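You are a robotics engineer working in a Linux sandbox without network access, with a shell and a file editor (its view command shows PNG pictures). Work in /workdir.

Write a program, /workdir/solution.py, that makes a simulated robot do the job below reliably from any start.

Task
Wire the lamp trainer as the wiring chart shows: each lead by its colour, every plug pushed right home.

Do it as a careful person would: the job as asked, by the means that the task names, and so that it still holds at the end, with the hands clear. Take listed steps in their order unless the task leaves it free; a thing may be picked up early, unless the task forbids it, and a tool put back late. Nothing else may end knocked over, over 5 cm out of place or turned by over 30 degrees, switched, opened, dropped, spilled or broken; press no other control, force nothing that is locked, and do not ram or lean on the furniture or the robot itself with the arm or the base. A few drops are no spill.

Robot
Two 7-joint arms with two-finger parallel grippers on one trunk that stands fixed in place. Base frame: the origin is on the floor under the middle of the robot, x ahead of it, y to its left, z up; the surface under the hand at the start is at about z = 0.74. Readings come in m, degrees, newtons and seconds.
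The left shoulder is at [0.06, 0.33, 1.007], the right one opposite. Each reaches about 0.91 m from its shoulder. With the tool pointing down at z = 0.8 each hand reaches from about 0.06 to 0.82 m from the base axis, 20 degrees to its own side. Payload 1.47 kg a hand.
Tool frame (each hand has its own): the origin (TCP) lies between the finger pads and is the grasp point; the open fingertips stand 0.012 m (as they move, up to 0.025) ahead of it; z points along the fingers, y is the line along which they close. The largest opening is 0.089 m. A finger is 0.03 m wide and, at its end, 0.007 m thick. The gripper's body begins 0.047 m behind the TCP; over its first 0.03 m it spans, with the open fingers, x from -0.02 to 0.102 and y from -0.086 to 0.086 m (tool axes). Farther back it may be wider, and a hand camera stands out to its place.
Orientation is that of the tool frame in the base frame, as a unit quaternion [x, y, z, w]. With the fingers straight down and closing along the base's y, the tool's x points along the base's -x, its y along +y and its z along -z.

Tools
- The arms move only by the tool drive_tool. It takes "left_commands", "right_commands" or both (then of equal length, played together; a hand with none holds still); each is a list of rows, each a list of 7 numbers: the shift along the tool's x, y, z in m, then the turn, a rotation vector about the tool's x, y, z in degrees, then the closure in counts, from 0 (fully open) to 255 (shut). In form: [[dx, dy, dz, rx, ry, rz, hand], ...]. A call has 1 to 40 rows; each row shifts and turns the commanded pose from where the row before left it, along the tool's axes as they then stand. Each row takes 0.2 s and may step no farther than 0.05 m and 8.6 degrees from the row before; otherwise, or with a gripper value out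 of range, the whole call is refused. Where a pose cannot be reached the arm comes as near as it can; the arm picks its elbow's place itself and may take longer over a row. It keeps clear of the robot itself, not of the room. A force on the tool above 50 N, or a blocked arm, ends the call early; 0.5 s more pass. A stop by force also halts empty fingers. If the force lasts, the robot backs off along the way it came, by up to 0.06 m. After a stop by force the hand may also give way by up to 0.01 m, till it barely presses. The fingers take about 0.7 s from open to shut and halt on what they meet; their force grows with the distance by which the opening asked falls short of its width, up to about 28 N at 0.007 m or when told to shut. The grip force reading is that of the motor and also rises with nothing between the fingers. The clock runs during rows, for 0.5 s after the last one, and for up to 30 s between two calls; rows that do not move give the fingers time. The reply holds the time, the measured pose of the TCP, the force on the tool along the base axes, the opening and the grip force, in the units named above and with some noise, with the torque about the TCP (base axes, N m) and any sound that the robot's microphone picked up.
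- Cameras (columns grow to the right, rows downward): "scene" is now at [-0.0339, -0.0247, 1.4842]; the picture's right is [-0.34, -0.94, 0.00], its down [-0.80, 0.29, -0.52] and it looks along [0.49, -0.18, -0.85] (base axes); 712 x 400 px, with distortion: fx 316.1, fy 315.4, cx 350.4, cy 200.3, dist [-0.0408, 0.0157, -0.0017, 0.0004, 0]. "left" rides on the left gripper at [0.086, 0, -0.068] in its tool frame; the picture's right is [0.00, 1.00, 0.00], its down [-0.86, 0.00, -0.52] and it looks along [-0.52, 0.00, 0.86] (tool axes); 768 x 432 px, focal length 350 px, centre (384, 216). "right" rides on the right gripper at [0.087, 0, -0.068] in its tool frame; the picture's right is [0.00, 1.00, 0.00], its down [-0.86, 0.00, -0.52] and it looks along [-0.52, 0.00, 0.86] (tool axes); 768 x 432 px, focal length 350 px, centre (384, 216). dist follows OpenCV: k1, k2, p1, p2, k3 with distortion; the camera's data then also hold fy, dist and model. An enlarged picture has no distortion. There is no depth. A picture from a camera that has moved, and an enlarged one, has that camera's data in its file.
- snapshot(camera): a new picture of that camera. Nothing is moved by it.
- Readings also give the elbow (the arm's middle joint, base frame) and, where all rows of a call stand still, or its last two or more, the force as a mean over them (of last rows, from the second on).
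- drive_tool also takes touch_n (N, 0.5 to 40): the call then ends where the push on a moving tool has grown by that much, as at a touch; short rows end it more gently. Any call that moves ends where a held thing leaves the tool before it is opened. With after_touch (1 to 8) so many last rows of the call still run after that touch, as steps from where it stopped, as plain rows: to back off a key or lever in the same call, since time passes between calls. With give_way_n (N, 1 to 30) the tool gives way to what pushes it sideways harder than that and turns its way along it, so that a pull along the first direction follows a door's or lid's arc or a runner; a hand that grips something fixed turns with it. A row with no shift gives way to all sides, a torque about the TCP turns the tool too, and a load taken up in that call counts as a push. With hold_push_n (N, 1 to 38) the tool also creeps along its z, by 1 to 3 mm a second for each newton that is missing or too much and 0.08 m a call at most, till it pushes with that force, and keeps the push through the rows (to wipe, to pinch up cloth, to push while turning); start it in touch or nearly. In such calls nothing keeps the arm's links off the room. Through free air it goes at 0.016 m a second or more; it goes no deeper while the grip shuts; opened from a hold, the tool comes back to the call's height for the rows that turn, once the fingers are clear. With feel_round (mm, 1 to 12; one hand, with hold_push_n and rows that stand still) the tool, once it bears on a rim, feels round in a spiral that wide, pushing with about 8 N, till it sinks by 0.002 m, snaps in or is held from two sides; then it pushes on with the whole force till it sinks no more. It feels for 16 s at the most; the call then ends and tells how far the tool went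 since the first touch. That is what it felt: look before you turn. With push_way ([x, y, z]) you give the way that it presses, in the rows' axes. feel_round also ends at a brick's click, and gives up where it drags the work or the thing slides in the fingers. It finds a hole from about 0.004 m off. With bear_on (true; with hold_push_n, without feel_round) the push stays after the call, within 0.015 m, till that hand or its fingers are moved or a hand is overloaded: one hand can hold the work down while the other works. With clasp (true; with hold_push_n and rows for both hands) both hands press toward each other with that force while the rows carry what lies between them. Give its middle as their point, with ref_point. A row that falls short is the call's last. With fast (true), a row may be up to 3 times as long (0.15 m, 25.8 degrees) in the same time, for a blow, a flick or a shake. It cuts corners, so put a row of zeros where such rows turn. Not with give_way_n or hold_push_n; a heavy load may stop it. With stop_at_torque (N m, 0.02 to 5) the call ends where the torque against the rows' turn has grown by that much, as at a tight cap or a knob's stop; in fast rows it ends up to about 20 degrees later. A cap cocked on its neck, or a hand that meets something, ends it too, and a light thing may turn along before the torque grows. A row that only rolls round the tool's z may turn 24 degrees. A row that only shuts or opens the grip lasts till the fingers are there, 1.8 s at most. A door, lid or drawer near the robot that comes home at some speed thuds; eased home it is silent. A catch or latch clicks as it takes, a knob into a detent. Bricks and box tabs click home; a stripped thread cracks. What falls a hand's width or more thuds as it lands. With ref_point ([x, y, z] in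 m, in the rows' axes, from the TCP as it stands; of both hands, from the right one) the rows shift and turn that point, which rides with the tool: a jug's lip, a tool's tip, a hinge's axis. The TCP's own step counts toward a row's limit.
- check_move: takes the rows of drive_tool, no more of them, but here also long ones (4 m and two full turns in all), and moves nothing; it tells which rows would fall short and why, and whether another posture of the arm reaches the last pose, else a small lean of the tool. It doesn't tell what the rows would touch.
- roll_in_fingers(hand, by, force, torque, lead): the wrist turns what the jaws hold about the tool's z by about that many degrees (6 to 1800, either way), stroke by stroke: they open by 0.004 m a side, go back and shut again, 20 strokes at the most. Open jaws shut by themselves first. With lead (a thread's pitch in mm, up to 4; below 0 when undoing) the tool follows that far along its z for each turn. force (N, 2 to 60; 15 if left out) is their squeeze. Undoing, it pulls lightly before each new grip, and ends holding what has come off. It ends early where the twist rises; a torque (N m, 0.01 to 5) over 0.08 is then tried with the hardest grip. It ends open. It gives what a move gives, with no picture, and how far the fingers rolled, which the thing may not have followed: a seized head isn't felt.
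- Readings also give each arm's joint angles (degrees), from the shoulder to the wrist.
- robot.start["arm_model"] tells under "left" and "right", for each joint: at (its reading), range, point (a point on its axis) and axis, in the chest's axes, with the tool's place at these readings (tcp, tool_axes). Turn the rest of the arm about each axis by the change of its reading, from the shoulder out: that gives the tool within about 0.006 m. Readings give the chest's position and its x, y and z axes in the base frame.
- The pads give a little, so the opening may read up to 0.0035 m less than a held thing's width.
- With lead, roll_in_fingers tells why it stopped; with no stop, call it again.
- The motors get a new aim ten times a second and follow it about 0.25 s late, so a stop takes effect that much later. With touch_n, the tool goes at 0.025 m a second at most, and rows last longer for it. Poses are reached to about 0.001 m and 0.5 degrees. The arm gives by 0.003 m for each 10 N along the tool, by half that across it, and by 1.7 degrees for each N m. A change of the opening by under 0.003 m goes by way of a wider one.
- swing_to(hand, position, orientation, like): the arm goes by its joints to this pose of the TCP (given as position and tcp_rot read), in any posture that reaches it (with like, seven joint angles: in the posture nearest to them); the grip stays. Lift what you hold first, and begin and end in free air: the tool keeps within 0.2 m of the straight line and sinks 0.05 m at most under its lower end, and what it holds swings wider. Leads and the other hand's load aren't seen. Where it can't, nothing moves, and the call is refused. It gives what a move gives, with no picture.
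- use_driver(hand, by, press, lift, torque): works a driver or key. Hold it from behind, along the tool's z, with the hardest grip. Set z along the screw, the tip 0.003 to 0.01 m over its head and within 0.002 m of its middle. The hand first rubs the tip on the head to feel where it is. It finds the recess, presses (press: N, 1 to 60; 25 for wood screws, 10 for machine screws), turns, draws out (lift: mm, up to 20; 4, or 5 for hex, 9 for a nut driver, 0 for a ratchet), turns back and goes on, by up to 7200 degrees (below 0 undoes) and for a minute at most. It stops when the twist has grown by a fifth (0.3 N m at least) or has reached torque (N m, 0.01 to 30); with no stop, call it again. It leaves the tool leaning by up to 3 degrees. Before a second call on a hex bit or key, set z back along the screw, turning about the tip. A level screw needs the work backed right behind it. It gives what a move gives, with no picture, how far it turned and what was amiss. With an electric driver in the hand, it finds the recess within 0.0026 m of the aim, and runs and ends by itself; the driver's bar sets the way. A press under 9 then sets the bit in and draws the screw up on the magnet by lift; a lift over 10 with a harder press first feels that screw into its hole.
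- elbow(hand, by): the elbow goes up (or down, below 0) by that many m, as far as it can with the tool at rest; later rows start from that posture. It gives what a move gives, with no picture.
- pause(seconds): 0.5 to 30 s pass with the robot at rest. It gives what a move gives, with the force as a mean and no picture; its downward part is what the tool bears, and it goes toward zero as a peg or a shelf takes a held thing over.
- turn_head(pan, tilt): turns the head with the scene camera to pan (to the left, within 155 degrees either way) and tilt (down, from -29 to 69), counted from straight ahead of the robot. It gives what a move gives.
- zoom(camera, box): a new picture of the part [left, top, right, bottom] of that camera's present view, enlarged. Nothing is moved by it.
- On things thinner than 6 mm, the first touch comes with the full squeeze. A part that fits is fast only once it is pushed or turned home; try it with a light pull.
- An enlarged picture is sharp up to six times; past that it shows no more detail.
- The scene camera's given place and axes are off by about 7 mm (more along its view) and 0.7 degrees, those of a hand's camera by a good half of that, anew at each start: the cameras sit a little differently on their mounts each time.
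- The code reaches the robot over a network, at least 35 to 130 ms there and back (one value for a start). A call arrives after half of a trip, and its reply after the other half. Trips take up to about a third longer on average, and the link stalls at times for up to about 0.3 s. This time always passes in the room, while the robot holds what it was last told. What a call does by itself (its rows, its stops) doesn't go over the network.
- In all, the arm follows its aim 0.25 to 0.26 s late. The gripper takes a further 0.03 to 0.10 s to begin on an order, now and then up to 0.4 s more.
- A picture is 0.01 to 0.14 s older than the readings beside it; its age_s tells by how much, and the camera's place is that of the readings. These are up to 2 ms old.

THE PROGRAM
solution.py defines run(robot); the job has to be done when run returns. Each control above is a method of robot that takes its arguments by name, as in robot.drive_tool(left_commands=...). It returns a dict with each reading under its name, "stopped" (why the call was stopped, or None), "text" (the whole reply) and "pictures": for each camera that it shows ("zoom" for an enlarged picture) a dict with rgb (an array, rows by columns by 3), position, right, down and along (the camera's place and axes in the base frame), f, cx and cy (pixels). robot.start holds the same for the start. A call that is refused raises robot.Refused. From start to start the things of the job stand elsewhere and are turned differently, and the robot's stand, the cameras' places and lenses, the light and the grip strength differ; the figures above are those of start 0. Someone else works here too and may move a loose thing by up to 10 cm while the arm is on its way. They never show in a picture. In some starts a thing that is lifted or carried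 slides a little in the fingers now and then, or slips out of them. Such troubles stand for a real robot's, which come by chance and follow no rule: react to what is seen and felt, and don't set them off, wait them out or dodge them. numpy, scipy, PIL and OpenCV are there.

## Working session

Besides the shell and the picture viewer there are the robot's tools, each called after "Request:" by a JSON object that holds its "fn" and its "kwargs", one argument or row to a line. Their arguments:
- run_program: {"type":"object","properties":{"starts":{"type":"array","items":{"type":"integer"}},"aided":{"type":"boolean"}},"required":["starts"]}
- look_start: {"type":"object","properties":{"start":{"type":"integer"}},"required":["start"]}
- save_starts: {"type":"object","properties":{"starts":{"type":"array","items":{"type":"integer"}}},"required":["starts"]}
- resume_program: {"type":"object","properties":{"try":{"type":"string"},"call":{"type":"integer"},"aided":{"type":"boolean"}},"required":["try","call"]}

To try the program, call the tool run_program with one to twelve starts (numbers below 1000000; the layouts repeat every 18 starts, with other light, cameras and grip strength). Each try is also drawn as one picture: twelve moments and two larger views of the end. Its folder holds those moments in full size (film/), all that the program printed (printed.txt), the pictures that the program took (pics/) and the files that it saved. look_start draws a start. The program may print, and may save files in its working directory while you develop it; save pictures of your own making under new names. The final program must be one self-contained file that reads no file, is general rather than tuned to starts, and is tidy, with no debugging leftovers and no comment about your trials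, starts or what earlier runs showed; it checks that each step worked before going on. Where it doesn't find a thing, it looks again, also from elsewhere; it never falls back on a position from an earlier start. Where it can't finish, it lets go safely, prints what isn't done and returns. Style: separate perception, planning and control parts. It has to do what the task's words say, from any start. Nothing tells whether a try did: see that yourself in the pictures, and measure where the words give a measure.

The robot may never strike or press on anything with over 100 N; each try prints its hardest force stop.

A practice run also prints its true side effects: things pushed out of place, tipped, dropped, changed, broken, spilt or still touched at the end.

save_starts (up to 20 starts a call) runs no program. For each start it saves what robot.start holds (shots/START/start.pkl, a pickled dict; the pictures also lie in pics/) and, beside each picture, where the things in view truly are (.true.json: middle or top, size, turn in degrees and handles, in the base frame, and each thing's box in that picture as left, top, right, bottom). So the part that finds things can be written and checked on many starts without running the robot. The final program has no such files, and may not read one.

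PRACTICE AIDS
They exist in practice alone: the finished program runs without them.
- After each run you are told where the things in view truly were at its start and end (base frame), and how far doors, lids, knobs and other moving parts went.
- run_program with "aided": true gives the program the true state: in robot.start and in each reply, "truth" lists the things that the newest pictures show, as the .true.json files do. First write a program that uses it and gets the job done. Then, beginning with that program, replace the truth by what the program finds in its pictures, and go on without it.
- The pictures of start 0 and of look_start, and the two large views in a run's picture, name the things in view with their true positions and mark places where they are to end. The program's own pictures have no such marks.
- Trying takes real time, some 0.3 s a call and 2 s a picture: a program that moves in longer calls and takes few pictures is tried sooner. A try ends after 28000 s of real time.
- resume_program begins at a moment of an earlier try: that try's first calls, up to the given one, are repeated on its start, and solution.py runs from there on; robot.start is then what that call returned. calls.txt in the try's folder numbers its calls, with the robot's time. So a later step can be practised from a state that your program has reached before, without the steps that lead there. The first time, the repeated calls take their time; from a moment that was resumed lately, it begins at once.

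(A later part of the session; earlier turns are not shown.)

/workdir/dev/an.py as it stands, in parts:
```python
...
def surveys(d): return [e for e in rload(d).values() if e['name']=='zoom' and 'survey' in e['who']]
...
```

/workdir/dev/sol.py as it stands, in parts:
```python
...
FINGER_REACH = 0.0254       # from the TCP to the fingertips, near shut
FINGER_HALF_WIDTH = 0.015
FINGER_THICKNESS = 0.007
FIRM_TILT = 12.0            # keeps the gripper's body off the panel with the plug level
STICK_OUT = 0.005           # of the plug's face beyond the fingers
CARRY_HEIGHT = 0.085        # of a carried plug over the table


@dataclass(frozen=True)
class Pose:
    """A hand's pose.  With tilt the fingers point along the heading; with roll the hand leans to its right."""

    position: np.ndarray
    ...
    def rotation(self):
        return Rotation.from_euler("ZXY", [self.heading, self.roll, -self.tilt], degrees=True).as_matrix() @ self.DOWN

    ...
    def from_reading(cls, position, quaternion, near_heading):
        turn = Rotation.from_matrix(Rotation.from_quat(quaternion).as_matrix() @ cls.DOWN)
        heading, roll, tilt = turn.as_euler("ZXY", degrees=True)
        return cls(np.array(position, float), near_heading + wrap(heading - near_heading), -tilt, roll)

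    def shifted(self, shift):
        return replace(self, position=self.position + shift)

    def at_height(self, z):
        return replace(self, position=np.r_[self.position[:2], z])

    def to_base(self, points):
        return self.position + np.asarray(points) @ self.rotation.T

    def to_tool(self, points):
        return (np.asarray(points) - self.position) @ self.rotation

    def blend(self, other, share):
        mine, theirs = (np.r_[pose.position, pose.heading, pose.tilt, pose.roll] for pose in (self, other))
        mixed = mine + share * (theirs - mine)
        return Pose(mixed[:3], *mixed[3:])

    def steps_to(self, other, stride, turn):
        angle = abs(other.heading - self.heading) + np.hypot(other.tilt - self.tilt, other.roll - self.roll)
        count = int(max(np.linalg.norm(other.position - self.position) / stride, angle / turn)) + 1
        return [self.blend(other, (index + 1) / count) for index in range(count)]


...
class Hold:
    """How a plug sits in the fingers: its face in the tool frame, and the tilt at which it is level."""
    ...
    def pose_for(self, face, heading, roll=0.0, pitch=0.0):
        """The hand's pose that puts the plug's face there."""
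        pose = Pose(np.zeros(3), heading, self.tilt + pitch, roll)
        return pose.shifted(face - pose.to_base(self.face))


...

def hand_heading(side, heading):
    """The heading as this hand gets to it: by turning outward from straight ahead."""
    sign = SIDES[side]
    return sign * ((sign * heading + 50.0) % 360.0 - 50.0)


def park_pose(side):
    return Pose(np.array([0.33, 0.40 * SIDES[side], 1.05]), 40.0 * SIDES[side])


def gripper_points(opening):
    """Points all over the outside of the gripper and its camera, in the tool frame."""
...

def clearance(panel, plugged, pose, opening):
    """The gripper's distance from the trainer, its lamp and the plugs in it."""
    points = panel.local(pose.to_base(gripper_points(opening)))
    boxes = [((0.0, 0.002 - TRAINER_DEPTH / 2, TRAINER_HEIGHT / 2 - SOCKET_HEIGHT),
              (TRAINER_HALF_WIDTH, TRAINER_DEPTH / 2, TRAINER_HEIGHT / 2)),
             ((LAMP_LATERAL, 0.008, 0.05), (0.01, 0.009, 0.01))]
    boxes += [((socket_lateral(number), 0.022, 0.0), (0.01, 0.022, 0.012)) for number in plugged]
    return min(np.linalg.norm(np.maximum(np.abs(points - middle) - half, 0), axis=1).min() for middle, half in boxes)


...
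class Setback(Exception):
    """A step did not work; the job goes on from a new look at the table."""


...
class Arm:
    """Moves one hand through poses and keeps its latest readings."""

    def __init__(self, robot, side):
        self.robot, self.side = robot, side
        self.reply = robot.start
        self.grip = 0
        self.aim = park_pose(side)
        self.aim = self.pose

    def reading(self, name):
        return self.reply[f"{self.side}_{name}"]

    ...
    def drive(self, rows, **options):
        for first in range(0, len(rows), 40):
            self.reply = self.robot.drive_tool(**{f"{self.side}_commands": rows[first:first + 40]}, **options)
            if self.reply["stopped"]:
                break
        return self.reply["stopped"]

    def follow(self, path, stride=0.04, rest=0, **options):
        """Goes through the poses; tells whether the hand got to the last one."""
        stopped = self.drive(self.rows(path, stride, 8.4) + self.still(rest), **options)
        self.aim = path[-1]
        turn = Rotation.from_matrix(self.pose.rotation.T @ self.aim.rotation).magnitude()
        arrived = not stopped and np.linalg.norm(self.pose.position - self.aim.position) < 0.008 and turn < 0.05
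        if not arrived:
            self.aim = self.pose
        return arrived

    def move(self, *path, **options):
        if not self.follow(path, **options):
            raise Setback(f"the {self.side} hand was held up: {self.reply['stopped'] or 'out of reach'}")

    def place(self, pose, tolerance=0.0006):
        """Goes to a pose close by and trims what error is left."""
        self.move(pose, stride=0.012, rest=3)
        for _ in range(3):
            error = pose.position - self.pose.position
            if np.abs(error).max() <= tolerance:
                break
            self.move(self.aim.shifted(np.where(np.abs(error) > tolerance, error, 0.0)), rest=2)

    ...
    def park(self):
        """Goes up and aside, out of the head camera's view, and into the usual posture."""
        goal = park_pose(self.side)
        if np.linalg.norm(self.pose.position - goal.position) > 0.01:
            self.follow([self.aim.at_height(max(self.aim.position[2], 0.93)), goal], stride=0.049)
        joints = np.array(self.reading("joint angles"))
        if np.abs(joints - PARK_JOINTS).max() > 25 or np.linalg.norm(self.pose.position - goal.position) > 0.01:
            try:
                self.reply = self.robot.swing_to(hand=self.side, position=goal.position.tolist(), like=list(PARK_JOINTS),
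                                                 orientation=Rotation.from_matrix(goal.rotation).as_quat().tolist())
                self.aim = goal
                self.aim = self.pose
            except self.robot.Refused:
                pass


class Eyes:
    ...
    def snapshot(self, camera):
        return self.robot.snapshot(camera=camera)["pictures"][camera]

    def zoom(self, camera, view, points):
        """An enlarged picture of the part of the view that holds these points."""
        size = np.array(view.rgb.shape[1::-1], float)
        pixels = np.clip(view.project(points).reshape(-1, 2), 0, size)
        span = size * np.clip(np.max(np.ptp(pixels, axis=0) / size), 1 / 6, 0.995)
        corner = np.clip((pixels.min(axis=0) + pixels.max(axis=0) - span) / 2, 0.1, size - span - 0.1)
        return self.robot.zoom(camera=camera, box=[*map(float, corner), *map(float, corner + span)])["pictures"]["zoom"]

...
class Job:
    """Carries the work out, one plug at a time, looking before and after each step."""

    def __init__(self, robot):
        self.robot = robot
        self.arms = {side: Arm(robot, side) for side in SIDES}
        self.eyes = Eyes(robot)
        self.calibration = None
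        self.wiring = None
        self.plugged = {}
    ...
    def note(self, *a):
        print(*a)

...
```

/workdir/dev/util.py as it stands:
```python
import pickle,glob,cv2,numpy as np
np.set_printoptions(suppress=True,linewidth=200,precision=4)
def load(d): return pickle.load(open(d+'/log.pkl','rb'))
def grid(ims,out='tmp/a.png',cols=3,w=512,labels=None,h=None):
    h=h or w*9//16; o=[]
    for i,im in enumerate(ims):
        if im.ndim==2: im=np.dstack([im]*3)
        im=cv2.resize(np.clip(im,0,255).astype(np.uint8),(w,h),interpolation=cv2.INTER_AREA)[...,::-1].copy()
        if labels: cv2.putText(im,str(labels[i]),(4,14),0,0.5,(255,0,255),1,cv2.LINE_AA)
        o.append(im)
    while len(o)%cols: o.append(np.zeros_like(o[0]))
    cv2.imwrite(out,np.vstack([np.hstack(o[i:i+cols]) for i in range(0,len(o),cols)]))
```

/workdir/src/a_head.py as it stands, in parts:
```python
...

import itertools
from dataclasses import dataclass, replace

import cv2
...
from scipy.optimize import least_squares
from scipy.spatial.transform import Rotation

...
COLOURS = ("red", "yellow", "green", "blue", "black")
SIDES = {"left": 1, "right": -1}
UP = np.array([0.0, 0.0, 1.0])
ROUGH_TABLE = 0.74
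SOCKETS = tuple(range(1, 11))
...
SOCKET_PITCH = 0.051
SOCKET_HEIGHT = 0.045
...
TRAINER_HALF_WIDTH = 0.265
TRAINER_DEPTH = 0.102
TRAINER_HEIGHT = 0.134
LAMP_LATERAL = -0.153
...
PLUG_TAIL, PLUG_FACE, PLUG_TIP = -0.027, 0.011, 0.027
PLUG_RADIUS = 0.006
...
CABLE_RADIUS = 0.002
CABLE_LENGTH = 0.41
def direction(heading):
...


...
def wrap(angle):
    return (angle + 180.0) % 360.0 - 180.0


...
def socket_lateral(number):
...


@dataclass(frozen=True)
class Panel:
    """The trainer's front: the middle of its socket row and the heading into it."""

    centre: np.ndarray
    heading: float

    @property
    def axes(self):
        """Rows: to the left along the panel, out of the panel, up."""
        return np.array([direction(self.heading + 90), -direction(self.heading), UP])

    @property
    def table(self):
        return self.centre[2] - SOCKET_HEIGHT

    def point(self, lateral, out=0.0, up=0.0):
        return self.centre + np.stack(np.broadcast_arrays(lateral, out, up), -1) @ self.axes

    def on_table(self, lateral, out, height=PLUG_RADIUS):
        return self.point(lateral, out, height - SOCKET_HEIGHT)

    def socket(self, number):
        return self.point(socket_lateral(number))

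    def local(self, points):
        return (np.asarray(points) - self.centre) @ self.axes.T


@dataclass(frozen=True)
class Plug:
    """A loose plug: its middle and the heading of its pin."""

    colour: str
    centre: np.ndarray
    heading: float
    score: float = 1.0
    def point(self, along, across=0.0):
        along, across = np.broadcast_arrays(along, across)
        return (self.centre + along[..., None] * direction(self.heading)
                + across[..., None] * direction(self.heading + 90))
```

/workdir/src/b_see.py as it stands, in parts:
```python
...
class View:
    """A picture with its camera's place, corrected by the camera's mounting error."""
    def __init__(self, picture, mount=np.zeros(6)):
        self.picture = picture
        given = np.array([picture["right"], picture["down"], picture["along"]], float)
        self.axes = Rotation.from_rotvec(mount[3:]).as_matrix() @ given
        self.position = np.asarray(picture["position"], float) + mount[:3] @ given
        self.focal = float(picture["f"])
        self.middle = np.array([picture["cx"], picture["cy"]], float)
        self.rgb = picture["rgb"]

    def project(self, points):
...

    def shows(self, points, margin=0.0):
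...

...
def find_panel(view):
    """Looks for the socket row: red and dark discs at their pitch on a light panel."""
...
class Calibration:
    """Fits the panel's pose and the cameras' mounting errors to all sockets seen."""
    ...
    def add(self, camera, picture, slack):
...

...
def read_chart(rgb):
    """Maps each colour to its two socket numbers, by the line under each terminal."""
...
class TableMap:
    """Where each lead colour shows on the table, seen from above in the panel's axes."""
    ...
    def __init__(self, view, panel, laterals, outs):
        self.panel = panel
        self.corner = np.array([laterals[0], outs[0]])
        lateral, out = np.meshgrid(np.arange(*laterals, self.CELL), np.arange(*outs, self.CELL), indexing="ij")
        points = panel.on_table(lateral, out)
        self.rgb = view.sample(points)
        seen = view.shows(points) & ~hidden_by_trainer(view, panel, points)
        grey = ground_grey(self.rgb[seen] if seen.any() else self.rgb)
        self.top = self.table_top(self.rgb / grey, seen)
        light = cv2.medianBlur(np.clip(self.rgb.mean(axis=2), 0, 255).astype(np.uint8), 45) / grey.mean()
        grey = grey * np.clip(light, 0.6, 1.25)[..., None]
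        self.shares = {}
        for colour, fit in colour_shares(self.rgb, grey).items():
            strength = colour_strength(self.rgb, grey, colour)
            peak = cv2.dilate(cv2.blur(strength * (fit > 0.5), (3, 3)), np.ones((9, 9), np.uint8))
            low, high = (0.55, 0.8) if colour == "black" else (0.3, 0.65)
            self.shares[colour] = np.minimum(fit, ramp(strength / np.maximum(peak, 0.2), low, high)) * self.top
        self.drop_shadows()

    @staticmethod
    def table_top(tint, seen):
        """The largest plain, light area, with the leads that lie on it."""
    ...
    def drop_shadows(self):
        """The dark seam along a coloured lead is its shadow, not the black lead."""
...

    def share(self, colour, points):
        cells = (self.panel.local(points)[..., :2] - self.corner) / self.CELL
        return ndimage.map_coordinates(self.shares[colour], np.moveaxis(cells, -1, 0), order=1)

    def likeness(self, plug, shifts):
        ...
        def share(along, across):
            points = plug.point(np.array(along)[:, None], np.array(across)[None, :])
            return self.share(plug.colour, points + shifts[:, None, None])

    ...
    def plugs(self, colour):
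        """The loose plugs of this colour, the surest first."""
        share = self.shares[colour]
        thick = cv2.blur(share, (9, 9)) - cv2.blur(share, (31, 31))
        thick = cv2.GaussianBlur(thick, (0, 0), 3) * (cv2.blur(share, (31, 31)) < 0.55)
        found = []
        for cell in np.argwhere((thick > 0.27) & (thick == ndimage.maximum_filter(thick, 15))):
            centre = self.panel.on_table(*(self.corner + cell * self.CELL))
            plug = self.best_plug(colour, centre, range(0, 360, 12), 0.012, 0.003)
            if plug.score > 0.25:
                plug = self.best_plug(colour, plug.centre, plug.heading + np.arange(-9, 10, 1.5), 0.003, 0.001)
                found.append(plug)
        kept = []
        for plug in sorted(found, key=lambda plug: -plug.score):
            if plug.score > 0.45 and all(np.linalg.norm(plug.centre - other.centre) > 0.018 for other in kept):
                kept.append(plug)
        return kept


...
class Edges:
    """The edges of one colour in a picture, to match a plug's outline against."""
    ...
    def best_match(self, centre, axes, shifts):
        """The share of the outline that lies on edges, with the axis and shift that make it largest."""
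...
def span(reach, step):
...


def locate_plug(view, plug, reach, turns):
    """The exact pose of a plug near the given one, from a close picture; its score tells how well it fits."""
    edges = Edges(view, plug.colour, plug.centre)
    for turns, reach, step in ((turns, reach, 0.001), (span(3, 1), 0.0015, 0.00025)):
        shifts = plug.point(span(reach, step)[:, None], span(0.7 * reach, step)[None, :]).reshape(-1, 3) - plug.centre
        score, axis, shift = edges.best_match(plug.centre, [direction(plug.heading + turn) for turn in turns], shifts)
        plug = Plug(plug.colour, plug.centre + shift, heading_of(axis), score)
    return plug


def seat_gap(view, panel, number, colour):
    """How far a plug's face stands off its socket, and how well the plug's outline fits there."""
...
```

```bash
cd /workdir && cat > dev/q8.py <<'E'
from an import *
import json
for s in range(18):
    st=pickle.load(open(f'shots/{s}/start.pkl','rb')); p=st['pictures']['scene']
    K=np.array([[p['f'],0,p['cx']],[0,p['fy'],p['cy']],[0,0,1]]); q=dict(p); q['rgb']=cv2.undistort(p['rgb'],K,np.array(p['dist']))
    P=find_panel(View(q)); T={}
    for f in glob.glob(f'shots/{s}/**/*.true.json',recursive=True):
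        j=json.load(open(f)); j=j if isinstance(j,list) else j.get('things',j)
        for t in j:
            if 'test plug' in t['name']: T[tuple(t.get('centre') or t.get('middle'))]=t['name'][:3]
    near=sorted((round(np.hypot(c[0]-.06,abs(c[1])-.33),3),n,c[:2]) for c,n in T.items())[:2]
    close=sorted((int(P.local(c)[1]*1000),n,int(P.local(c)[0]*1000)) for c,n in T.items())[:3] if P else None
    print(s,len(T),None if P is None else (P.centre[:2].round(2),P.heading),near,close)
E
./py dev/q8.py; grep -h "fall short" -r runs/008*/printed.txt runs/008*/calls.txt | head -5; grep -c unreachable runs/009*/notes.txt
```

```text
0 10 (array([ 0.51, -0.05]), -2.5) [(np.float64(0.258), 'yel', (0.318, -0.314)), (np.float64(0.292), 'bla', (0.341, -0.409))] [(54, 'red', 106), (55, 'blu', 224), (72, 'red', -356)]
1 10 (array([ 0.55, -0.02]), 7.0) [(np.float64(0.288), 'yel', (0.346, -0.297)), (np.float64(0.322), 'bla', (0.381, -0.306))] [(49, 'blu', 269), (72, 'bla', 178), (84, 'red', 259)]
2 10 (array([ 0.47, -0.01]), 2.5) [(np.float64(0.179), 'bla', (0.218, -0.245)), (np.float64(0.193), 'bla', (0.217, 0.218))] [(39, 'red', -305), (66, 'blu', 154), (116, 'red', 151)]
3 10 (array([0.54, 0.03]), -10.5) [(np.float64(0.238), 'bla', (0.297, 0.308)), (np.float64(0.263), 'bla', (0.256, -0.154))] [(47, 'red', -302), (90, 'blu', -200), (94, 'yel', -285)]
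4 10 (array([0.52, 0.08]), 4.5) [(np.float64(0.15), 'bla', (0.207, 0.299)), (np.float64(0.208), 'yel', (0.266, 0.304))] [(52, 'blu', 243), (95, 'red', 116), (106, 'blu', -217)]
5 10 (array([0.49, 0.08]), 9.0) [(np.float64(0.151), 'bla', (0.208, 0.3)), (np.float64(0.204), 'yel', (0.261, 0.364))] [(63, 'blu', 302), (74, 'blu', -156), (97, 'red', 188)]
6 10 (array([0.48, 0.09]), 3.5) [(np.float64(0.168), 'bla', (0.218, 0.274)), (np.float64(0.207), 'bla', (0.212, -0.19))] [(57, 'red', -333), (65, 'red', 131), (91, 'blu', 239)]
7 10 (array([0.54, 0.04]), 3.0) [(np.float64(0.2), 'bla', (0.26, 0.316)), (np.float64(0.275), 'gre', (0.335, 0.332))] [(108, 'blu', 175), (115, 'blu', -288), (138, 'red', 255)]
8 10 (array([ 0.42, -0.04]), 1.0) [(np.float64(0.166), 'bla', (0.217, -0.275)), (np.float64(0.203), 'bla', (0.206, 0.189))] [(37, 'blu', 236), (43, 'blu', -227), (77, 'red', -231)]
9 10 (array([ 0.59, -0.02]), 1.0) [(np.float64(0.262), 'bla', (0.32, -0.3)), (np.float64(0.309), 'yel', (0.363, -0.269))] [(3, 'red', -310), (44, 'red', 150), (84, 'blu', 209)]
10 10 (array([0.49, 0.07]), -8.0) [(np.float64(0.178), 'bla', (0.235, 0.296)), (np.float64(0.209), 'yel', (0.269, 0.328))] [(69, 'blu', -240), (114, 'red', -249), (140, 'blu', 217)]
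11 10 (array([0.57, 0.1 ]), -13.5) [(np.float64(0.237), 'bla', (0.288, -0.267)), (np.float64(0.25), 'bla', (0.271, 0.196))] [(27, 'red', -383), (86, 'blu', -258), (128, 'gre', -295)]
12 10 (array([0.59, 0.07]), -5.5) [(np.float64(0.273), 'bla', (0.32, -0.247)), (np.float64(0.31), 'yel', (0.368, 0.298))] [(39, 'red', 146), (48, 'red', -312), (69, 'blu', -203)]
13 10 (array([0.52, 0.06]), -10.0) [(np.float64(0.175), 'bla', (0.22, 0.258)), (np.float64(0.197), 'bla', (0.213, -0.206))] [(67, 'blu', -200), (137, 'red', -267), (159, 'blu', 254)]
14 10 (array([0.5 , 0.09]), 7.0) [(np.float64(0.159), 'bla', (0.208, 0.271)), (np.float64(0.238), 'bla', (0.253, -0.191))] [(70, 'gre', 238), (120, 'blu', 250), (142, 'blu', -212)]
15 10 (array([0.59, 0.02]), -6.5) [(np.float64(0.267), 'bla', (0.32, -0.269)), (np.float64(0.28), 'bla', (0.305, 0.195))] [(0, 'red', -339), (101, 'red', 113), (105, 'blu', -277)]
16 10 (array([ 0.42, -0.04]), -3.0) [(np.float64(0.151), 'bla', (0.211, -0.321)), (np.float64(0.212), 'gre', (0.271, -0.353))] [(47, 'blu', -200), (60, 'red', -245), (73, 'blu', 262)]
17 10 (array([0.49, 0.06]), -4.5) [(np.float64(0.207), 'bla', (0.264, 0.297)), (np.float64(0.254), 'bla', (0.255, -0.167))] [(-27, 'red', -315), (59, 'blu', -195), (87, 'blu', 260)]
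check [0.207 0.299 0.746] left hand would fall short: row 3 (row 3: the arm would meet the robot's body; short by 0.018 m and 0.0 degrees; another posture of the arm reaches the last pose)
check [0.208 0.3   0.746] left hand would fall short: row 1, 2, 3 (row 1: joint 7 at its end (1 is at the shoulder); short by 0.127 m and 37.0 degrees; another posture of the arm reaches the last pose)
runs/009_start12/notes.txt:0
runs/009_start14/notes.txt:0
runs/009_start2/notes.txt:0
runs/009_start3/notes.txt:0
runs/009_start4/notes.txt:0
runs/009_start8/notes.txt:0
```

```bash
cd /workdir && python3 - <<'E'
p='src/a_head.py'; s=open(p).read()
s=s.replace("import itertools\n","import itertools\nfrom collections import Counter\n").replace("from scipy.spatial.transform","from scipy.spatial import cKDTree\nfrom scipy.spatial.transform")
s=s.replace('''                + across[..., None] * direction(self.heading + 90))
''','''                + across[..., None] * direction(self.heading + 90))

    def local(self, points):
        """How far these points lie along and across the plug."""
        offsets = np.asarray(points) - self.centre
        return offsets @ direction(self.heading), offsets @ direction(self.heading + 90)

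    def same_as(self, other):
        return self.colour == other.colour and np.linalg.norm(self.centre - other.centre) < 0.02
''')
open(p,'w').write(s)
p='src/b_see.py'; s=open(p).read()
s=s.replace('''        self.drop_shadows()

''','''        self.drop_shadows()
        self.insets = ndimage.distance_transform_edt(np.pad(self.top, 1))[1:-1, 1:-1] * self.CELL

''')
s=s.replace('''    def share(self, colour, points):
        cells = (self.panel.local(points)[..., :2] - self.corner) / self.CELL
        return ndimage.map_coordinates(self.shares[colour], np.moveaxis(cells, -1, 0), order=1)
''','''    def look_up(self, image, points):
        cells = (self.panel.local(points)[..., :2] - self.corner) / self.CELL
        return ndimage.map_coordinates(image, np.moveaxis(cells, -1, 0), order=1)

    def inset(self, points):
        """How far these points lie inside the open part of the table."""
        return self.look_up(self.insets, points)

    def lead_points(self, colour):
        """Points on the upper side of whatever shows in this colour."""
        mask = cv2.morphologyEx((self.shares[colour] > 0.45).astype(np.uint8), cv2.MORPH_OPEN, np.ones((2, 2), np.uint8))
        places = self.corner + 2 * self.CELL * np.argwhere(mask[::2, ::2])
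        return self.panel.on_table(places[:, 0], places[:, 1], 2.5 * CABLE_RADIUS)
''')
s=s.replace("return self.share(plug.colour, points + shifts[:, None, None])","return self.look_up(self.shares[plug.colour], points + shifts[:, None, None])")
s=s.replace('''all(np.linalg.norm(plug.centre - other.centre) > 0.018 for other in kept)''','''not any(plug.same_as(other) for other in kept)''')
s=s.replace('''def locate_plug(view, plug, reach, turns):
    """The exact pose of a plug near the given one, from a close picture; its score tells how well it fits."""
    edges = Edges(view, plug.colour, plug.centre)
    for turns, reach, step in ((turns, reach, 0.001), (span(3, 1), 0.0015, 0.00025)):''','''def locate_plug(view, plug):
    """The exact pose of a plug near the given one, from a close picture; its score tells how well it fits."""
    edges = Edges(view, plug.colour, plug.centre)
    either_way = np.r_[span(24, 4), 180 + span(24, 4)]
    for turns, reach, step in ((either_way, 0.014, 0.001), (span(3, 1), 0.0015, 0.00025)):''')
s+='''

def slide_in_fingers(view, colour, centre, axis):
    """How far along its axis a held plug shows from where it should."""
    shifts = span(0.014, 0.00025)[:, None, None] * axis + span(0.001, 0.0005)[:, None] * view.axes[0]
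    return float(Edges(view, colour, centre).best_match(centre, [axis], shifts.reshape(-1, 3))[2] @ axis)
'''
open(p,'w').write(s)

p='src/c_plan.py'; s=open(p).read()
s=s.replace('''CARRY_HEIGHT = 0.085        # of a carried plug over the table
''','''CARRY_HEIGHT = 0.085        # of a carried plug over the table
FIRM_OPENING = 0.021
HOVER = 0.06                # of the hand over its grasp, for a close look
HANG_PITCH = 30.0           # of a held plug while its lead hangs
HANG_OFFSET = 0.075         # of the hanging cable behind the held plug's face
SHOULDER = np.array([0.06, 0.33])
''')
s=s.replace('''    def blend(self, other, share):''','''    def moved_with(self, before, after):
        """The pose that stands to the plug after as this one stands to the plug before."""
        turn = wrap(after.heading - before.heading)
        offset = Rotation.from_euler("z", turn, degrees=True).apply(self.position - before.centre)
        return replace(self, position=after.centre + offset, heading=self.heading + turn)

    def blend(self, other, share):''')
a=s.index('@dataclass(frozen=True)\nclass Grasp'); b=s.index('def hand_heading')
s=s[:a]+'''@dataclass(frozen=True)
class Grasp:
    plug: Plug
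    pose: Pose
    opening: float

    def on(self, plug):
        return replace(self, plug=plug, pose=self.pose.moved_with(self.plug, plug))

    @property
    def hold(self):
        return Hold(self.pose.to_tool(self.plug.point(PLUG_FACE)) * (1, 0, 1), self.pose.tilt)


@dataclass(frozen=True)
class Step:
    """One trip of a hand, for the sake of a socket.

    The plug is taken by the grasp, or without one from the source socket.  The
    place is where it is put down, or where the other end of its lead is to land.
    """

    kind: str
    colour: str
    socket: int
    side: str
    grasp: Grasp = None
    source: int = None
    place: Plug = None

    @property
    def key(self):
        return self.kind, self.colour, self.socket


'''+s[b:]
a=s.index('def clearance(')
s=s[:a]+'''def clearance(panel, plugged, grasp):
    """The gripper's distance from the trainer, its lamp and the plugs in it, on its way down to a grasp."""
    points = panel.local(grasp.pose.to_base(gripper_points(grasp.opening)))
    points = np.concatenate([points + UP * rise for rise in np.linspace(0, HOVER, 4)])
    boxes = [((0.0, 0.002 - TRAINER_DEPTH / 2, TRAINER_HEIGHT / 2 - SOCKET_HEIGHT),
              (TRAINER_HALF_WIDTH, TRAINER_DEPTH / 2, TRAINER_HEIGHT / 2)),
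             ((LAMP_LATERAL, 0.008, 0.05), (0.01, 0.009, 0.01))]
    boxes += [((socket_lateral(number), 0.022, 0.0), (0.01, 0.022, 0.012)) for number in plugged]
    return min(np.linalg.norm(np.maximum(np.abs(points - middle) - half, 0), axis=1).min() for middle, half in boxes)


def shoulder_distance(points):
    """How far points are from the upright through the nearer shoulder; close to it the arm meets the trunk."""
    return np.hypot(points[..., 0] - SHOULDER[0], np.abs(points[..., 1]) - SHOULDER[1])


def grounded(pose, opening, table):
    """The pose raised or lowered till the fingertips are just clear of the table."""
    return pose.shifted(UP * (table + 0.001 - pose.to_base(gripper_points(opening))[:, 2].min()))


def firm_grasp(side, plug):
    """The grasp for plugging in: along the plug, with its face just ahead of the fingers."""
    pose = Pose(np.zeros(3), hand_heading(side, plug.heading), FIRM_TILT)
    corner = pose.to_base([-FINGER_HALF_WIDTH, 0.0, FINGER_REACH])
    pose = pose.shifted(plug.point(PLUG_FACE - STICK_OUT) - corner)
    return Grasp(plug, grounded(pose, FIRM_OPENING, plug.centre[2] - PLUG_RADIUS), FIRM_OPENING)


FIRM_HOLD = firm_grasp("left", Plug("", np.zeros(3), 0.0)).hold


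def slant_grasps(side, plug):
    """Yields grasps that do for moving a plug, each with how awkward it is."""
    for back, skew, tilt, roll, along in itertools.product((0, 180), (0, -20, 20, -35, 35, -50, 50), (0, 20, 33),
                                                           (0, -8, 8, -13, 13), (-0.003, 0.004, -0.01)):
        opening = 0.02 + 0.0004 * abs(skew)
        pose = Pose(np.zeros(3), hand_heading(side, plug.heading + back + skew), tilt, roll)
        pinch = pose.to_base([FINGER_HALF_WIDTH * tilt / 45, 0.0, FINGER_REACH - 0.002])
        pose = grounded(pose.shifted(plug.point(along) - pinch), opening, plug.centre[2] - PLUG_RADIUS)
        awkward = abs(pose.heading) / 12 + abs(skew) + 0.3 * tilt + 1.5 * abs(roll) + 1500 * abs(along + 0.003)
        yield awkward, Grasp(plug, pose, opening)


def socket_pose(panel, hold, number, out, up=0.0):
    """The hand's pose with the plug's face this far in front of a socket; it leans away from the lamp."""
    beside = socket_lateral(number) - LAMP_LATERAL
    roll = -18.0 * np.sign(beside) if abs(beside) < 0.04 else 0.0
    return hold.pose_for(panel.point(socket_lateral(number), out, up), panel.heading, roll)


def turning_pose(panel, start):
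    """The pose over a grasp at which the hand may turn without touching the trainer."""
    lifted = start.at_height(max(start.position[2], panel.table + CARRY_HEIGHT + FINGER_REACH))
    return lifted.shifted(panel.axes[1] * max(0.0, 0.1 - panel.local(lifted.position)[1]))


def approach_path(panel, hold, number):
    """Down to a stand-off in front of a socket."""
    rise = CARRY_HEIGHT - SOCKET_HEIGHT
    return [socket_pose(panel, hold, number, out, up) for out, up in ((0.07, rise), (0.036, rise), (0.036, 0.0))]


def carry_path(panel, hold, start, number):
    turning = turning_pose(panel, start)
    return [start.at_height(turning.position[2]), turning] + approach_path(panel, hold, number)


def draw_out_paths(panel, hold, side, start, number, landing):
    """One path draws a lead out from under the others till it hangs free; one lays it from the landing to the socket."""
    def pose(place, height, turn, pitch):
        return hold.pose_for(panel.on_table(*place, height), panel.heading + turn, pitch=pitch)

    lifted = start.shifted(UP * 0.05)
    lateral, out, _ = panel.local(lifted.position)
    sign = SIDES[side]
    outside = sign * max(sign * lateral + 0.04, 0.24) if sign * lateral > 0.1 else lateral
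    hanging = CABLE_LENGTH + 0.115
    drawing = [lifted, hold.pose_for(panel.on_table(outside, max(out, 0.11), 0.16), start.heading, pitch=10.0),
               pose((outside, 0.12), hanging, 30.0 * sign, HANG_PITCH)]
    touch_down = panel.local(landing.point(PLUG_TIP))[:2] - (0.0, HANG_OFFSET)
    way = (socket_lateral(number), 0.07) - touch_down
    laying = [pose(touch_down, hanging, 0.0, HANG_PITCH)]
    for angle in np.radians([5.0, 25.0, 45.0, 65.0]):
        laying.append(pose(touch_down + way * np.sin(angle) ** 1.3, 0.04 + (CABLE_LENGTH + 0.02) * np.cos(angle),
                           0.0, HANG_PITCH * np.cos(angle)))
    return drawing, laying + approach_path(panel, hold, number)


def calibration_poses(panel, side):
    """Poses that show the socket row to a hand's camera from different sides."""
    sign = SIDES[side]
    for lateral, turn, tilt, roll, out, up in ((0.0, 0, 25, 0, 0.17, 0.10), (0.03, 40, 8, 0, 0.13, 0.08),
                                               (0.0, 10, -10, -18, 0.11, 0.10), (-0.03, -30, 15, 15, 0.12, 0.07),
                                               (0.05, 0, 12, 0, 0.07, 0.045)):
        heading = panel.heading + sign * turn
        yield Pose(panel.point(sign * lateral, 0.0, up) - out * direction(heading), heading, tilt, sign * roll)


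class Planner:
    """Proposes steps for the table as it lies now, the best first.

    The left ends go in from right to left, then the right ends from left to right:
    so no cable comes to lie on a plug that is still to be taken.  A lead that would
    have to cross back over the others waits, and is then drawn out from under them.
    """

    def __init__(self, wiring, plugged, table, loose, reaches):
        self.wiring, self.plugged, self.table, self.loose, self.reaches = wiring, plugged, table, loose, reaches
        self.panel = table.panel
        self.cables = {colour: table.lead_points(colour) for colour in COLOURS}

    def steps(self):
        middle = max(low for low, _ in self.wiring.values())
        early = [(numbers, colour) for colour, numbers in self.wiring.items() if numbers[1] > middle]
        late = [colour for colour, numbers in self.wiring.items() if numbers[1] < middle]
        ends = sorted(((low, colour) for (low, _), colour in early), reverse=True)
        ends += sorted((high, colour) for (_, high), colour in early)
        yield from self.steps_for([(number, colour) for number, colour in ends if number not in self.plugged])
        for colour in late:
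            if len(self.empty(colour)) == 2:
                yield from self.layings(colour)
            yield from self.steps_for([(number, colour) for number in self.empty(colour)])

    def empty(self, colour):
        return [number for number in self.wiring[colour] if number not in self.plugged]

    def plug_for(self, colour, number):
        """The loose plug that belongs in this socket, or None unless all of its lead's are in sight."""
        plugs = sorted(self.loose[colour], key=lambda plug: -self.panel.local(plug.centre)[0])
        return plugs[self.empty(colour).index(number)] if len(plugs) == len(self.empty(colour)) else None

    def steps_for(self, ends):
        for number, colour in ends:
            plug = self.plug_for(colour, number)
            if plug is None:
                yield Step("look for", colour, number, "left")
            else:
                yield from self.pluggings(plug, number, tidy=True)
                yield from self.moves(plug, number)
            if len(self.empty(colour)) == 2 and (plug is None or self.panel.local(plug.centre)[1] < 0.07):
                yield from self.layings(colour)
        for number, colour in ends:
            yield from self.layings(colour)
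            if self.plug_for(colour, number) is not None:
                yield from self.pluggings(self.plug_for(colour, number), number, tidy=False)

    @staticmethod
    def hands_for(plug):
        """The hand on the plug's side first, unless it would have to turn much farther."""
        return sorted(SIDES, key=lambda side: abs(hand_heading(side, plug.heading)) - 300 * SIDES[side] * plug.centre[1])

    def obstacles(self, plug, own_reach=0.0):
        """Points on top of all that lies on the table, without this plug and its cable within own_reach."""
        own = self.cables[plug.colour]
        along, across = plug.local(own)
        own = own[(np.hypot(along, across) > own_reach) & ((np.abs(across) > 0.01) | (np.abs(along + 0.01) > 0.035))]
        parts = [own] + [points for colour, points in self.cables.items() if colour != plug.colour]
        for other in itertools.chain(*self.loose.values()):
            if not other.same_as(plug):
                body = other.point(np.arange(-0.018, PLUG_FACE, 0.002)[:, None], span(0.004, 0.002)[None, :])
                pin = other.point(np.arange(PLUG_FACE, PLUG_TIP + 0.002, 0.001)[:, None], span(0.001, 0.002)[None, :])
                parts += [body.reshape(-1, 3) + UP * PLUG_RADIUS, pin.reshape(-1, 3) + UP * CABLE_RADIUS]
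        points = np.concatenate(parts)
        along, across = plug.local(points)
        return points[(np.abs(across) > 0.008) | (np.abs(along + 0.004) > 0.016)]

    @staticmethod
    def under_fingers(grasp, obstacles):
        """How many of the obstacles' points the fingers would come down on or sweep."""
        x, y, z = grasp.pose.to_tool(obstacles).T
        return int(np.sum((np.abs(x) < FINGER_HALF_WIDTH + 0.001) & (z < FINGER_REACH)
                          & (np.abs(y) < grasp.opening / 2 + FINGER_THICKNESS + 0.001)))

    def has_room(self, grasp, margin=0.002):
        """Whether the gripper keeps off the trainer and above whatever stands beside it."""
        body = gripper_points(grasp.opening)
        points = grasp.pose.to_base(body[body[:, 2] < 0])
        lateral, out, up = self.panel.local(points).T
        low = (up + SOCKET_HEIGHT < 0.065) & (np.abs(lateral) > TRAINER_HALF_WIDTH + 0.08) & (out < 0.15)
        return (self.table.inset(points)[low] > 0).all() and clearance(self.panel, self.plugged, grasp) > margin

    def firm_grasps(self, plug, tidy=True):
        """Yields the hands that have room for a firm grasp; with tidy, only where nothing lies at the plug."""
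        obstacles = self.obstacles(plug)
        along, across = plug.local(obstacles)
        crossing = np.sum((np.abs(along) < PLUG_TIP - 0.004) & (np.abs(across) < 0.012))
        for side in self.hands_for(plug):
            grasp = firm_grasp(side, plug)
            if self.has_room(grasp, 0.003) and not (tidy and max(crossing, self.under_fingers(grasp, obstacles)) > 4):
                yield side, grasp

    def reaches_from(self, side, start, path):
        return self.reaches(side, [start.shifted(UP * 0.14), start] + path)

    def pluggings(self, plug, number, tidy):
        for side, grasp in self.firm_grasps(plug, tidy):
            if self.reaches_from(side, grasp.pose, carry_path(self.panel, grasp.hold, grasp.pose, number)):
                yield Step("plug in" if tidy else "fish out", plug.colour, number, side, grasp)
                return

    def roominess(self, plugs, obstacles):
        """Per plug, the least distance of its body from the obstacles, the table's edge and the arms' bases."""
        points = np.array([plug.point(np.array([-0.02, 0.0, 0.02])) for plug in plugs])
        distances = cKDTree(obstacles[:, :2]).query(points[..., :2])[0] if len(obstacles) else np.inf
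        return np.minimum(distances, np.minimum(self.table.inset(points) - 0.015, shoulder_distance(points) - 0.16)).min(axis=1)

    def free_places(self, plug):
        """Yields places nearby where a plug could be taken firmly, the nearest and freest first."""
        places = [Plug(plug.colour, plug.point(along, across), wrap(plug.heading + turn))
                  for along in span(0.12, 0.015) for across in span(0.12, 0.015) for turn in span(75, 25)]
        for number in set(self.wiring[plug.colour]) & set(self.plugged):
            tether = self.panel.point(socket_lateral(number), PLUG_FACE - PLUG_TAIL)
            longest = max(CABLE_LENGTH - 0.04, np.linalg.norm(plug.point(PLUG_TAIL) - tether))
            places = [place for place in places if np.linalg.norm(place.point(PLUG_TAIL) - tether) <= longest]
        rooms = self.roominess(places, self.obstacles(plug, own_reach=0.06))
        costs = [np.linalg.norm(place.centre - plug.centre) + 0.0006 * abs(wrap(place.heading - plug.heading))
                 + 0.5 * max(0.0, -plug.local(place.centre)[0]) + 10 * max(0.0, 0.028 - room)
                 for place, room in zip(places, rooms)]
        for index in np.argsort(costs):
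            place = places[index]
            if rooms[index] > 0 and np.linalg.norm(place.centre - plug.centre) > 0.025:
                if self.has_room(firm_grasp(self.hands_for(place)[0], place), 0.02):
                    yield place

    def moves(self, plug, number):
        """Proposes to move a plug that is hard to take to a better place."""
        places = list(itertools.islice(self.free_places(plug), 12))
        obstacles = self.obstacles(plug)
        obstacles = obstacles[np.linalg.norm(obstacles - plug.centre, axis=1) < 0.06]
        for side in self.hands_for(plug):
            rated = sorted(slant_grasps(side, plug), key=lambda pair: pair[0] + 8 * self.under_fingers(pair[1], obstacles))
            grasps = (grasp for _, grasp in rated
                      if shoulder_distance(grasp.pose.to_base([0.0, 0.0, -0.2])) > 0.18 and self.has_room(grasp))
            for grasp in itertools.islice(grasps, 0, 30, 3):
                place = next((place for place in places if self.has_room(grasp.on(place), 0.004)), None)
                if place is not None and self.reaches_from(side, grasp.pose, [grasp.on(place).pose]):
                    yield Step("move", plug.colour, number, side, grasp, place=place)
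                    return

    def landings(self, colour):
        """For each of a lead's sockets, the best place for the far plug to land; the better socket first."""
        obstacles = np.concatenate([points for other, points in self.cables.items() if other != colour])
        best = []
        for number in self.wiring[colour]:
            tether = self.panel.on_table(socket_lateral(number), PLUG_FACE - PLUG_TAIL)
            places = [Plug(colour, tether + reach * direction(heading), wrap(heading))
                      for reach in (0.36, 0.34, 0.32, 0.3) for heading in self.panel.heading + 180 + span(72, 3)]
            merits = np.minimum(self.roominess(places, obstacles), self.roominess(places, []) - 0.015)
            merits = np.minimum(merits, 0.04) - 0.00005 * np.arange(len(places))
            best.append((merits.max(), number, places[np.argmax(merits)]))
        return [(number, place) for _, number, place in sorted(best, key=lambda option: -option[0])]

    def layings(self, colour):
        """Proposes to draw a lead out by either end, and to lay it down again on top of the others."""
        plugs = sorted(self.loose[colour], key=lambda plug: -abs(self.panel.local(plug.centre)[0] + SOCKET_PITCH / 2))
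        landings = self.landings(colour)

        def proposals(side, grasp, source, hold, start):
            for number, landing in landings:
                if self.reaches_from(side, start, sum(draw_out_paths(self.panel, hold, side, start, number, landing), [])):
                    yield Step("lay anew", colour, self.wiring[colour][0], side, grasp, source, landing), number

        if len(self.empty(colour)) == 2:
            for plug in plugs:
                for side, grasp in self.firm_grasps(plug):
                    yield from self.first_laying(side, colour, grasp, None, landings)
                yield from self.moves(plug, self.wiring[colour][plug is not plugs[0]])
        for number in set(self.wiring[colour]) & set(self.plugged):
            for side in sorted(SIDES, key=lambda side: -SIDES[side] * socket_lateral(number)):
                yield from self.first_laying(side, colour, None, number, landings)

    def first_laying(self, side, colour, grasp, source, landings):
        hold = grasp.hold if grasp else FIRM_HOLD
        start = grasp.pose if grasp else socket_pose(self.panel, hold, source, 0.036)
        for number, landing in landings:
            if self.reaches_from(side, start, sum(draw_out_paths(self.panel, hold, side, start, number, landing), [])):
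                yield Step("lay anew", colour, number, side, grasp, source, landing)
                return
'''
a=s.index("        def proposals("); b=s.index("        if len(self.empty(colour)) == 2:\n            for plug in plugs")
s=s[:a].rstrip('\n')+'\n'+s[b:]
open(p,'w').write(s)
E
cat > src/d_ctl.py <<'E'


# --------------------------------------------------------------------- control

SHUT = 255
PARK_JOINTS = (35.0, -48.0, -25.0, 135.0, -18.0, 87.0, -125.0)
HAND_CAMERA = np.array([0.0865, 0.0, -0.0678])
HAND_CAMERA_AXES = np.array([[0.0, 1.0, 0.0], [-0.856, 0.0, -0.517], [-0.517, 0.0, 0.856]])


class Setback(Exception):
    """A step did not work; the job goes on from a new look at the table."""


class Arm:
    """Moves one hand through poses and keeps its latest readings."""

    def __init__(self, robot, side):
        self.robot, self.side = robot, side
        self.reply = robot.start
        self.grip = 0
        self.aim = park_pose(side)
        self.aim = self.pose

    def reading(self, name):
        return self.reply[f"{self.side}_{name}"]

    @property
    def pose(self):
        return Pose.from_reading(self.reading("position"), self.reading("tcp_rot"), self.aim.heading)

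    @property
    def holds_plug(self):
        return self.grip == SHUT and 0.008 < self.reading("width") < 0.0145

    def heard(self, sound):
        return any("heard" in line and sound in line for line in self.reply["text"].splitlines())

    def rows(self, path, stride, turn):
        rows, before = [], self.aim
        for goal in path:
            for pose in before.steps_to(goal, stride, turn):
                twist = Rotation.from_matrix(before.rotation.T @ pose.rotation).as_rotvec(degrees=True)
                rows.append([*map(float, before.to_tool(pose.position)), *map(float, twist), self.grip])
                before = pose
        return rows

    def still(self, count):
        return [[0.0] * 6 + [self.grip]] * count

    def drive(self, rows, **options):
        for first in range(0, len(rows), 40):
            self.reply = self.robot.drive_tool(**{f"{self.side}_commands": rows[first:first + 40]}, **options)
            if self.reply["stopped"]:
                break
        return self.reply["stopped"]

    def is_at(self, pose, distance, angle):
        turn = np.degrees(Rotation.from_matrix(self.pose.rotation.T @ pose.rotation).magnitude())
        return np.linalg.norm(self.pose.position - pose.position) < distance and turn < angle

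    def follow(self, path, stride=0.04, rest=0, **options):
        """Goes through the poses; tells whether the hand got to the last one."""
        goal = path[-1]
        for _ in range(2):
            stopped = self.drive(self.rows(path, stride, 8.4) + self.still(rest), **options)
            self.aim, path = goal, [goal]
            arrived = not stopped and self.is_at(goal, 0.006, 2.5)
            if not arrived or (rest and not self.is_at(goal, 0.0018, 0.8)):
                self.aim = self.pose
            if arrived or stopped or not self.is_at(goal, 0.04, 8.0):
                break
        return arrived

    def move(self, *path, **options):
        if not self.follow(path, **options):
            raise Setback(f"the {self.side} hand was held up: {self.reply['stopped'] or 'out of reach'}")

    def place(self, pose, tolerance=0.0006):
        """Goes to a pose close by and trims what error is left."""
        self.move(pose, stride=0.012, rest=3)
        for _ in range(3):
            error = pose.position - self.pose.position
            if np.abs(error).max() <= tolerance:
                break
            self.move(replace(pose, position=self.aim.position + np.where(np.abs(error) > tolerance, error, 0.0)), rest=2)

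    def lower(self, pose):
        """Goes down gently; tells how far above the pose the hand came to rest."""
        self.follow([pose], touch_n=5, rest=2)
        return self.pose.position[2] - pose.position[2]

    def can_follow(self, path):
        try:
            reply = self.robot.check_move(**{f"{self.side}_commands": self.rows(path, 0.4, 50.0)})
        except self.robot.Refused:
            return False
        return "fall short" not in reply["text"]

    def set_opening(self, opening):
        """Sets the opening for the moves to come."""
        self.grip = int(round(245 - opening / 0.000392))

    def release(self):
        self.set_opening(FIRM_OPENING + 0.003)
        self.drive(self.still(2))

    def shut(self):
        self.grip = SHUT
        self.drive(self.still(2))

    def push(self, way, force, **options):
        """Presses along a way given in the tool's axes."""
        self.drive(self.still(4), hold_push_n=force, push_way=[float(part) for part in way], **options)
        self.aim = self.pose

    def retreat(self):
        """Draws the fingers back along their length."""
        self.follow([self.aim.shifted(self.aim.rotation @ [0.0, 0.0, -0.05])], stride=0.02)

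    def park(self):
        """Goes up and aside, out of the head camera's view, and into the usual posture."""
        goal = park_pose(self.side)
        if not self.is_at(goal, 0.01, 5.0):
            self.follow([self.aim.at_height(max(self.aim.position[2], 0.93)), goal], stride=0.049, rest=1)
        if np.abs(np.array(self.reading("joint angles")) - PARK_JOINTS).max() > 25 or not self.is_at(goal, 0.01, 5.0):
            try:
                self.reply = self.robot.swing_to(hand=self.side, position=goal.position.tolist(), like=list(PARK_JOINTS),
                                                 orientation=Rotation.from_matrix(goal.rotation).as_quat().tolist())
            except self.robot.Refused:
                return
            self.aim = goal
            self.aim = self.pose


class Eyes:
    """Takes pictures of given places.  A hand camera's place is taken from the hand's reading, which is the truer."""

    def __init__(self, robot):
        self.robot = robot
        self.scene = robot.start["pictures"]["scene"]

    def turn_head(self, pan, tilt):
        self.robot.turn_head(pan=pan, tilt=tilt)
        self.scene = self.robot.snapshot(camera="scene")["pictures"]["scene"]

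    def zoom(self, camera, view, points):
        """An enlarged picture of the part of the view that holds these points."""
        size = np.array(view.rgb.shape[1::-1], float)
        pixels = np.clip(view.project(points).reshape(-1, 2), 0, size)
        extent = size * np.clip(np.max(np.ptp(pixels, axis=0) / size), 1 / 6, 0.995)
        corner = np.clip((pixels.min(axis=0) + pixels.max(axis=0) - extent) / 2, 0.1, size - extent - 0.1)
        return self.robot.zoom(camera=camera, box=[*map(float, corner), *map(float, corner + extent)])["pictures"]["zoom"]

    def scene_zoom(self, points):
        return self.zoom("scene", View(self.scene), points)

    def hand_picture(self, arm):
        return {**self.robot.snapshot(camera=arm.side)["pictures"][arm.side], "position": arm.pose.to_base(HAND_CAMERA)}

    def hand_zoom(self, arm, points):
        position = arm.pose.to_base(HAND_CAMERA)
        axes = dict(zip(("right", "down", "along"), HAND_CAMERA_AXES @ arm.pose.rotation.T))
        whole = View({**self.robot.start["pictures"][arm.side], **axes, "position": position})
        return {**self.zoom(arm.side, whole, points), "position": position}


def box_corners(middle, half):
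    return middle + half * np.array(list(itertools.product((-1, 1), repeat=3)))
E
cat > src/e_job.py <<'E'


class Job:
    """Carries the work out, one plug at a time, looking before and after each step."""

    MOST_STEPS = 70
    PLUG_FITS = 0.45

    def __init__(self, robot):
        self.arms = {side: Arm(robot, side) for side in SIDES}
        self.eyes = Eyes(robot)
        self.calibration = None
        self.wiring = None
        self.plugged = {}           # socket: colour
        self.doubtful = set()       # sockets whose plug was not heard to go home
        self.gaps = {}              # socket: how far its plug is seen to stand off
        self.close_looks = []       # what the hands' cameras saw since a lead was last moved
        self.put_back = None        # where the held plug goes if its step fails
        self.tries = Counter()

    @property
    def panel(self):
        return self.calibration.panel

    # ----- looking

    def find_trainer(self):
        for pan, tilt in ((0.0, 50.0), (-20.0, 52.0), (20.0, 52.0), (0.0, 40.0)):
            self.eyes.turn_head(pan, tilt)
            bench = box_corners(np.array([0.5, 0.0, ROUGH_TABLE + 0.05]), [0.18, 0.42, 0.05])
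            panel = find_panel(View(self.eyes.scene_zoom(bench)))
            if panel is not None:
                self.calibration = Calibration(panel)
                if self.calibration.add("scene", self.eyes.scene_zoom(panel.point([[-0.28], [0.28]], 0.0, [-0.05, 0.05])), 0.008) >= 6:
                    return
        raise Setback("the trainer's sockets were not found")

    def find_wiring(self):
        for half_width, top in ((0.35, 0.3), (0.25, 0.25), (0.5, 0.35)):
            chart = self.panel.point([[-half_width], [half_width]], -0.25, [0.0, top])
            self.wiring = self.wiring or read_chart(self.eyes.scene_zoom(chart)["rgb"])
            if self.wiring:
                return
        for arm in self.arms.values():
            arm.follow([Pose(self.panel.point(0.0, 0.08, 0.26), self.panel.heading, 35.0)], rest=3)
            self.wiring = read_chart(np.ascontiguousarray(self.eyes.hand_picture(arm)["rgb"][::-1, ::-1]))
            arm.park()
            if self.wiring:
                return
        raise Setback("the wiring chart could not be read")

    def calibrate(self, arm):
        found = 0
        for index in range(5):
            if arm.follow([list(calibration_poses(self.panel, arm.side))[index]], stride=0.049, rest=3):
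                found += self.calibration.add(arm.side, self.eyes.hand_picture(arm), 0.008 if found > 2 else 0.022)
        arm.park()
        if found < 6:
            raise Setback(f"the {arm.side} hand's camera did not find the sockets")

    def check_sockets(self):
        """Sees how far each plug stands off its socket, and forgets those that have come out."""
        self.gaps = {}
        for half in (SOCKETS[:5], SOCKETS[5:]):
            if set(half) & set(self.plugged):
                corners = self.panel.point(socket_lateral(np.array([[half[0] - 0.5], [half[-1] + 0.5]])), [0.0, 0.05])
                view = self.calibration.view("scene", self.eyes.scene_zoom(corners))
                for number in set(half) & set(self.plugged):
                    gap, score = seat_gap(view, self.panel, number, self.plugged[number])
                    note('seat', number, round(gap * 1000, 2), round(score, 2))
                    if score < 0.2:
                        del self.plugged[number]
                    else:
                        self.gaps[number] = gap

    def survey(self):
        """A planner for the table as the head camera, and any close looks, show it."""
        picture = self.eyes.scene_zoom(self.panel.on_table([[-0.46], [0.38]], [-0.08, 0.34]))
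        table = TableMap(self.calibration.view("scene", picture), self.panel, (-0.5, 0.42), (-0.12, 0.42))
        loose = {}
        for colour, numbers in self.wiring.items():
            plugs = [plug for plug in self.close_looks if plug.colour == colour and plug.score > self.PLUG_FITS]
            plugs += [plug for plug in table.plugs(colour) if not any(plug.same_as(seen) for seen in self.close_looks)]
            loose[colour] = plugs[:len(set(numbers) - set(self.plugged))]
        return Planner(self.wiring, self.plugged, table, loose, lambda side, path: self.arms[side].can_follow(path))

    def remember(self, plug):
        self.close_looks = [seen for seen in self.close_looks if not seen.same_as(plug)] + [plug]

    def look_for(self, colour):
        """Looks down on the table with each hand's camera."""
        for side, arm in self.arms.items():
            lateral = 0.16 * SIDES[side] - 0.03
            if arm.follow([Pose(self.panel.on_table(lateral, 0.17, 0.25), self.panel.heading, -20.0)], rest=3):
                view = self.calibration.view(side, self.eyes.hand_picture(arm))
                for plug in TableMap(view, self.panel, (lateral - 0.3, lateral + 0.3), (-0.1, 0.4)).plugs(colour):
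                    self.remember(plug)
            arm.park()

    def look_closely(self, arm, plug):
        picture = self.eyes.hand_zoom(arm, box_corners(plug.centre, [0.04, 0.04, 0.0]))
        seen = locate_plug(self.calibration.view(arm.side, picture), plug)
        note('look', plug.colour, (1000 * np.array(plug.local(seen.centre))).round(1), round(wrap(seen.heading - plug.heading)), round(seen.score, 2))
        self.remember(replace(plug, score=0.0))
        if seen.score <= self.PLUG_FITS:
            raise Setback(f"the {plug.colour} plug is not where it was seen")
        self.remember(seen)
        return seen

    def slide(self, arm, hold, colour):
        centre = arm.pose.to_base(hold.face - PLUG_FACE * hold.axis)
        view = self.calibration.view(arm.side, self.eyes.hand_zoom(arm, box_corners(centre, 0.025)))
        return slide_in_fingers(view, colour, centre, arm.pose.rotation @ hold.axis)

    # ----- taking and putting down

    def pick(self, arm, grasp):
        """Takes a plug from the table; gives the grasp as it turned out."""
        arm.set_opening(grasp.opening)
        arm.move(grasp.pose.shifted(UP * 0.14), grasp.pose.shifted(UP * HOVER), stride=0.049, rest=4)
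        seen = self.look_closely(arm, grasp.plug)
        if abs(wrap(seen.heading - grasp.plug.heading)) > 15 or clearance(self.panel, self.plugged, grasp.on(seen)) < 0.001:
            raise Setback(f"the {seen.colour} plug lies otherwise than it seemed")
        grasp = grasp.on(seen)
        arm.place(grasp.pose.shifted(UP * 0.018), tolerance=0.001)
        high = arm.lower(arm.aim.shifted(UP * (grasp.pose.position[2] - arm.pose.position[2])))
        note('down', (1000 * (arm.pose.position - grasp.pose.position)).round(1), arm.reply['stopped'] and 'touch')
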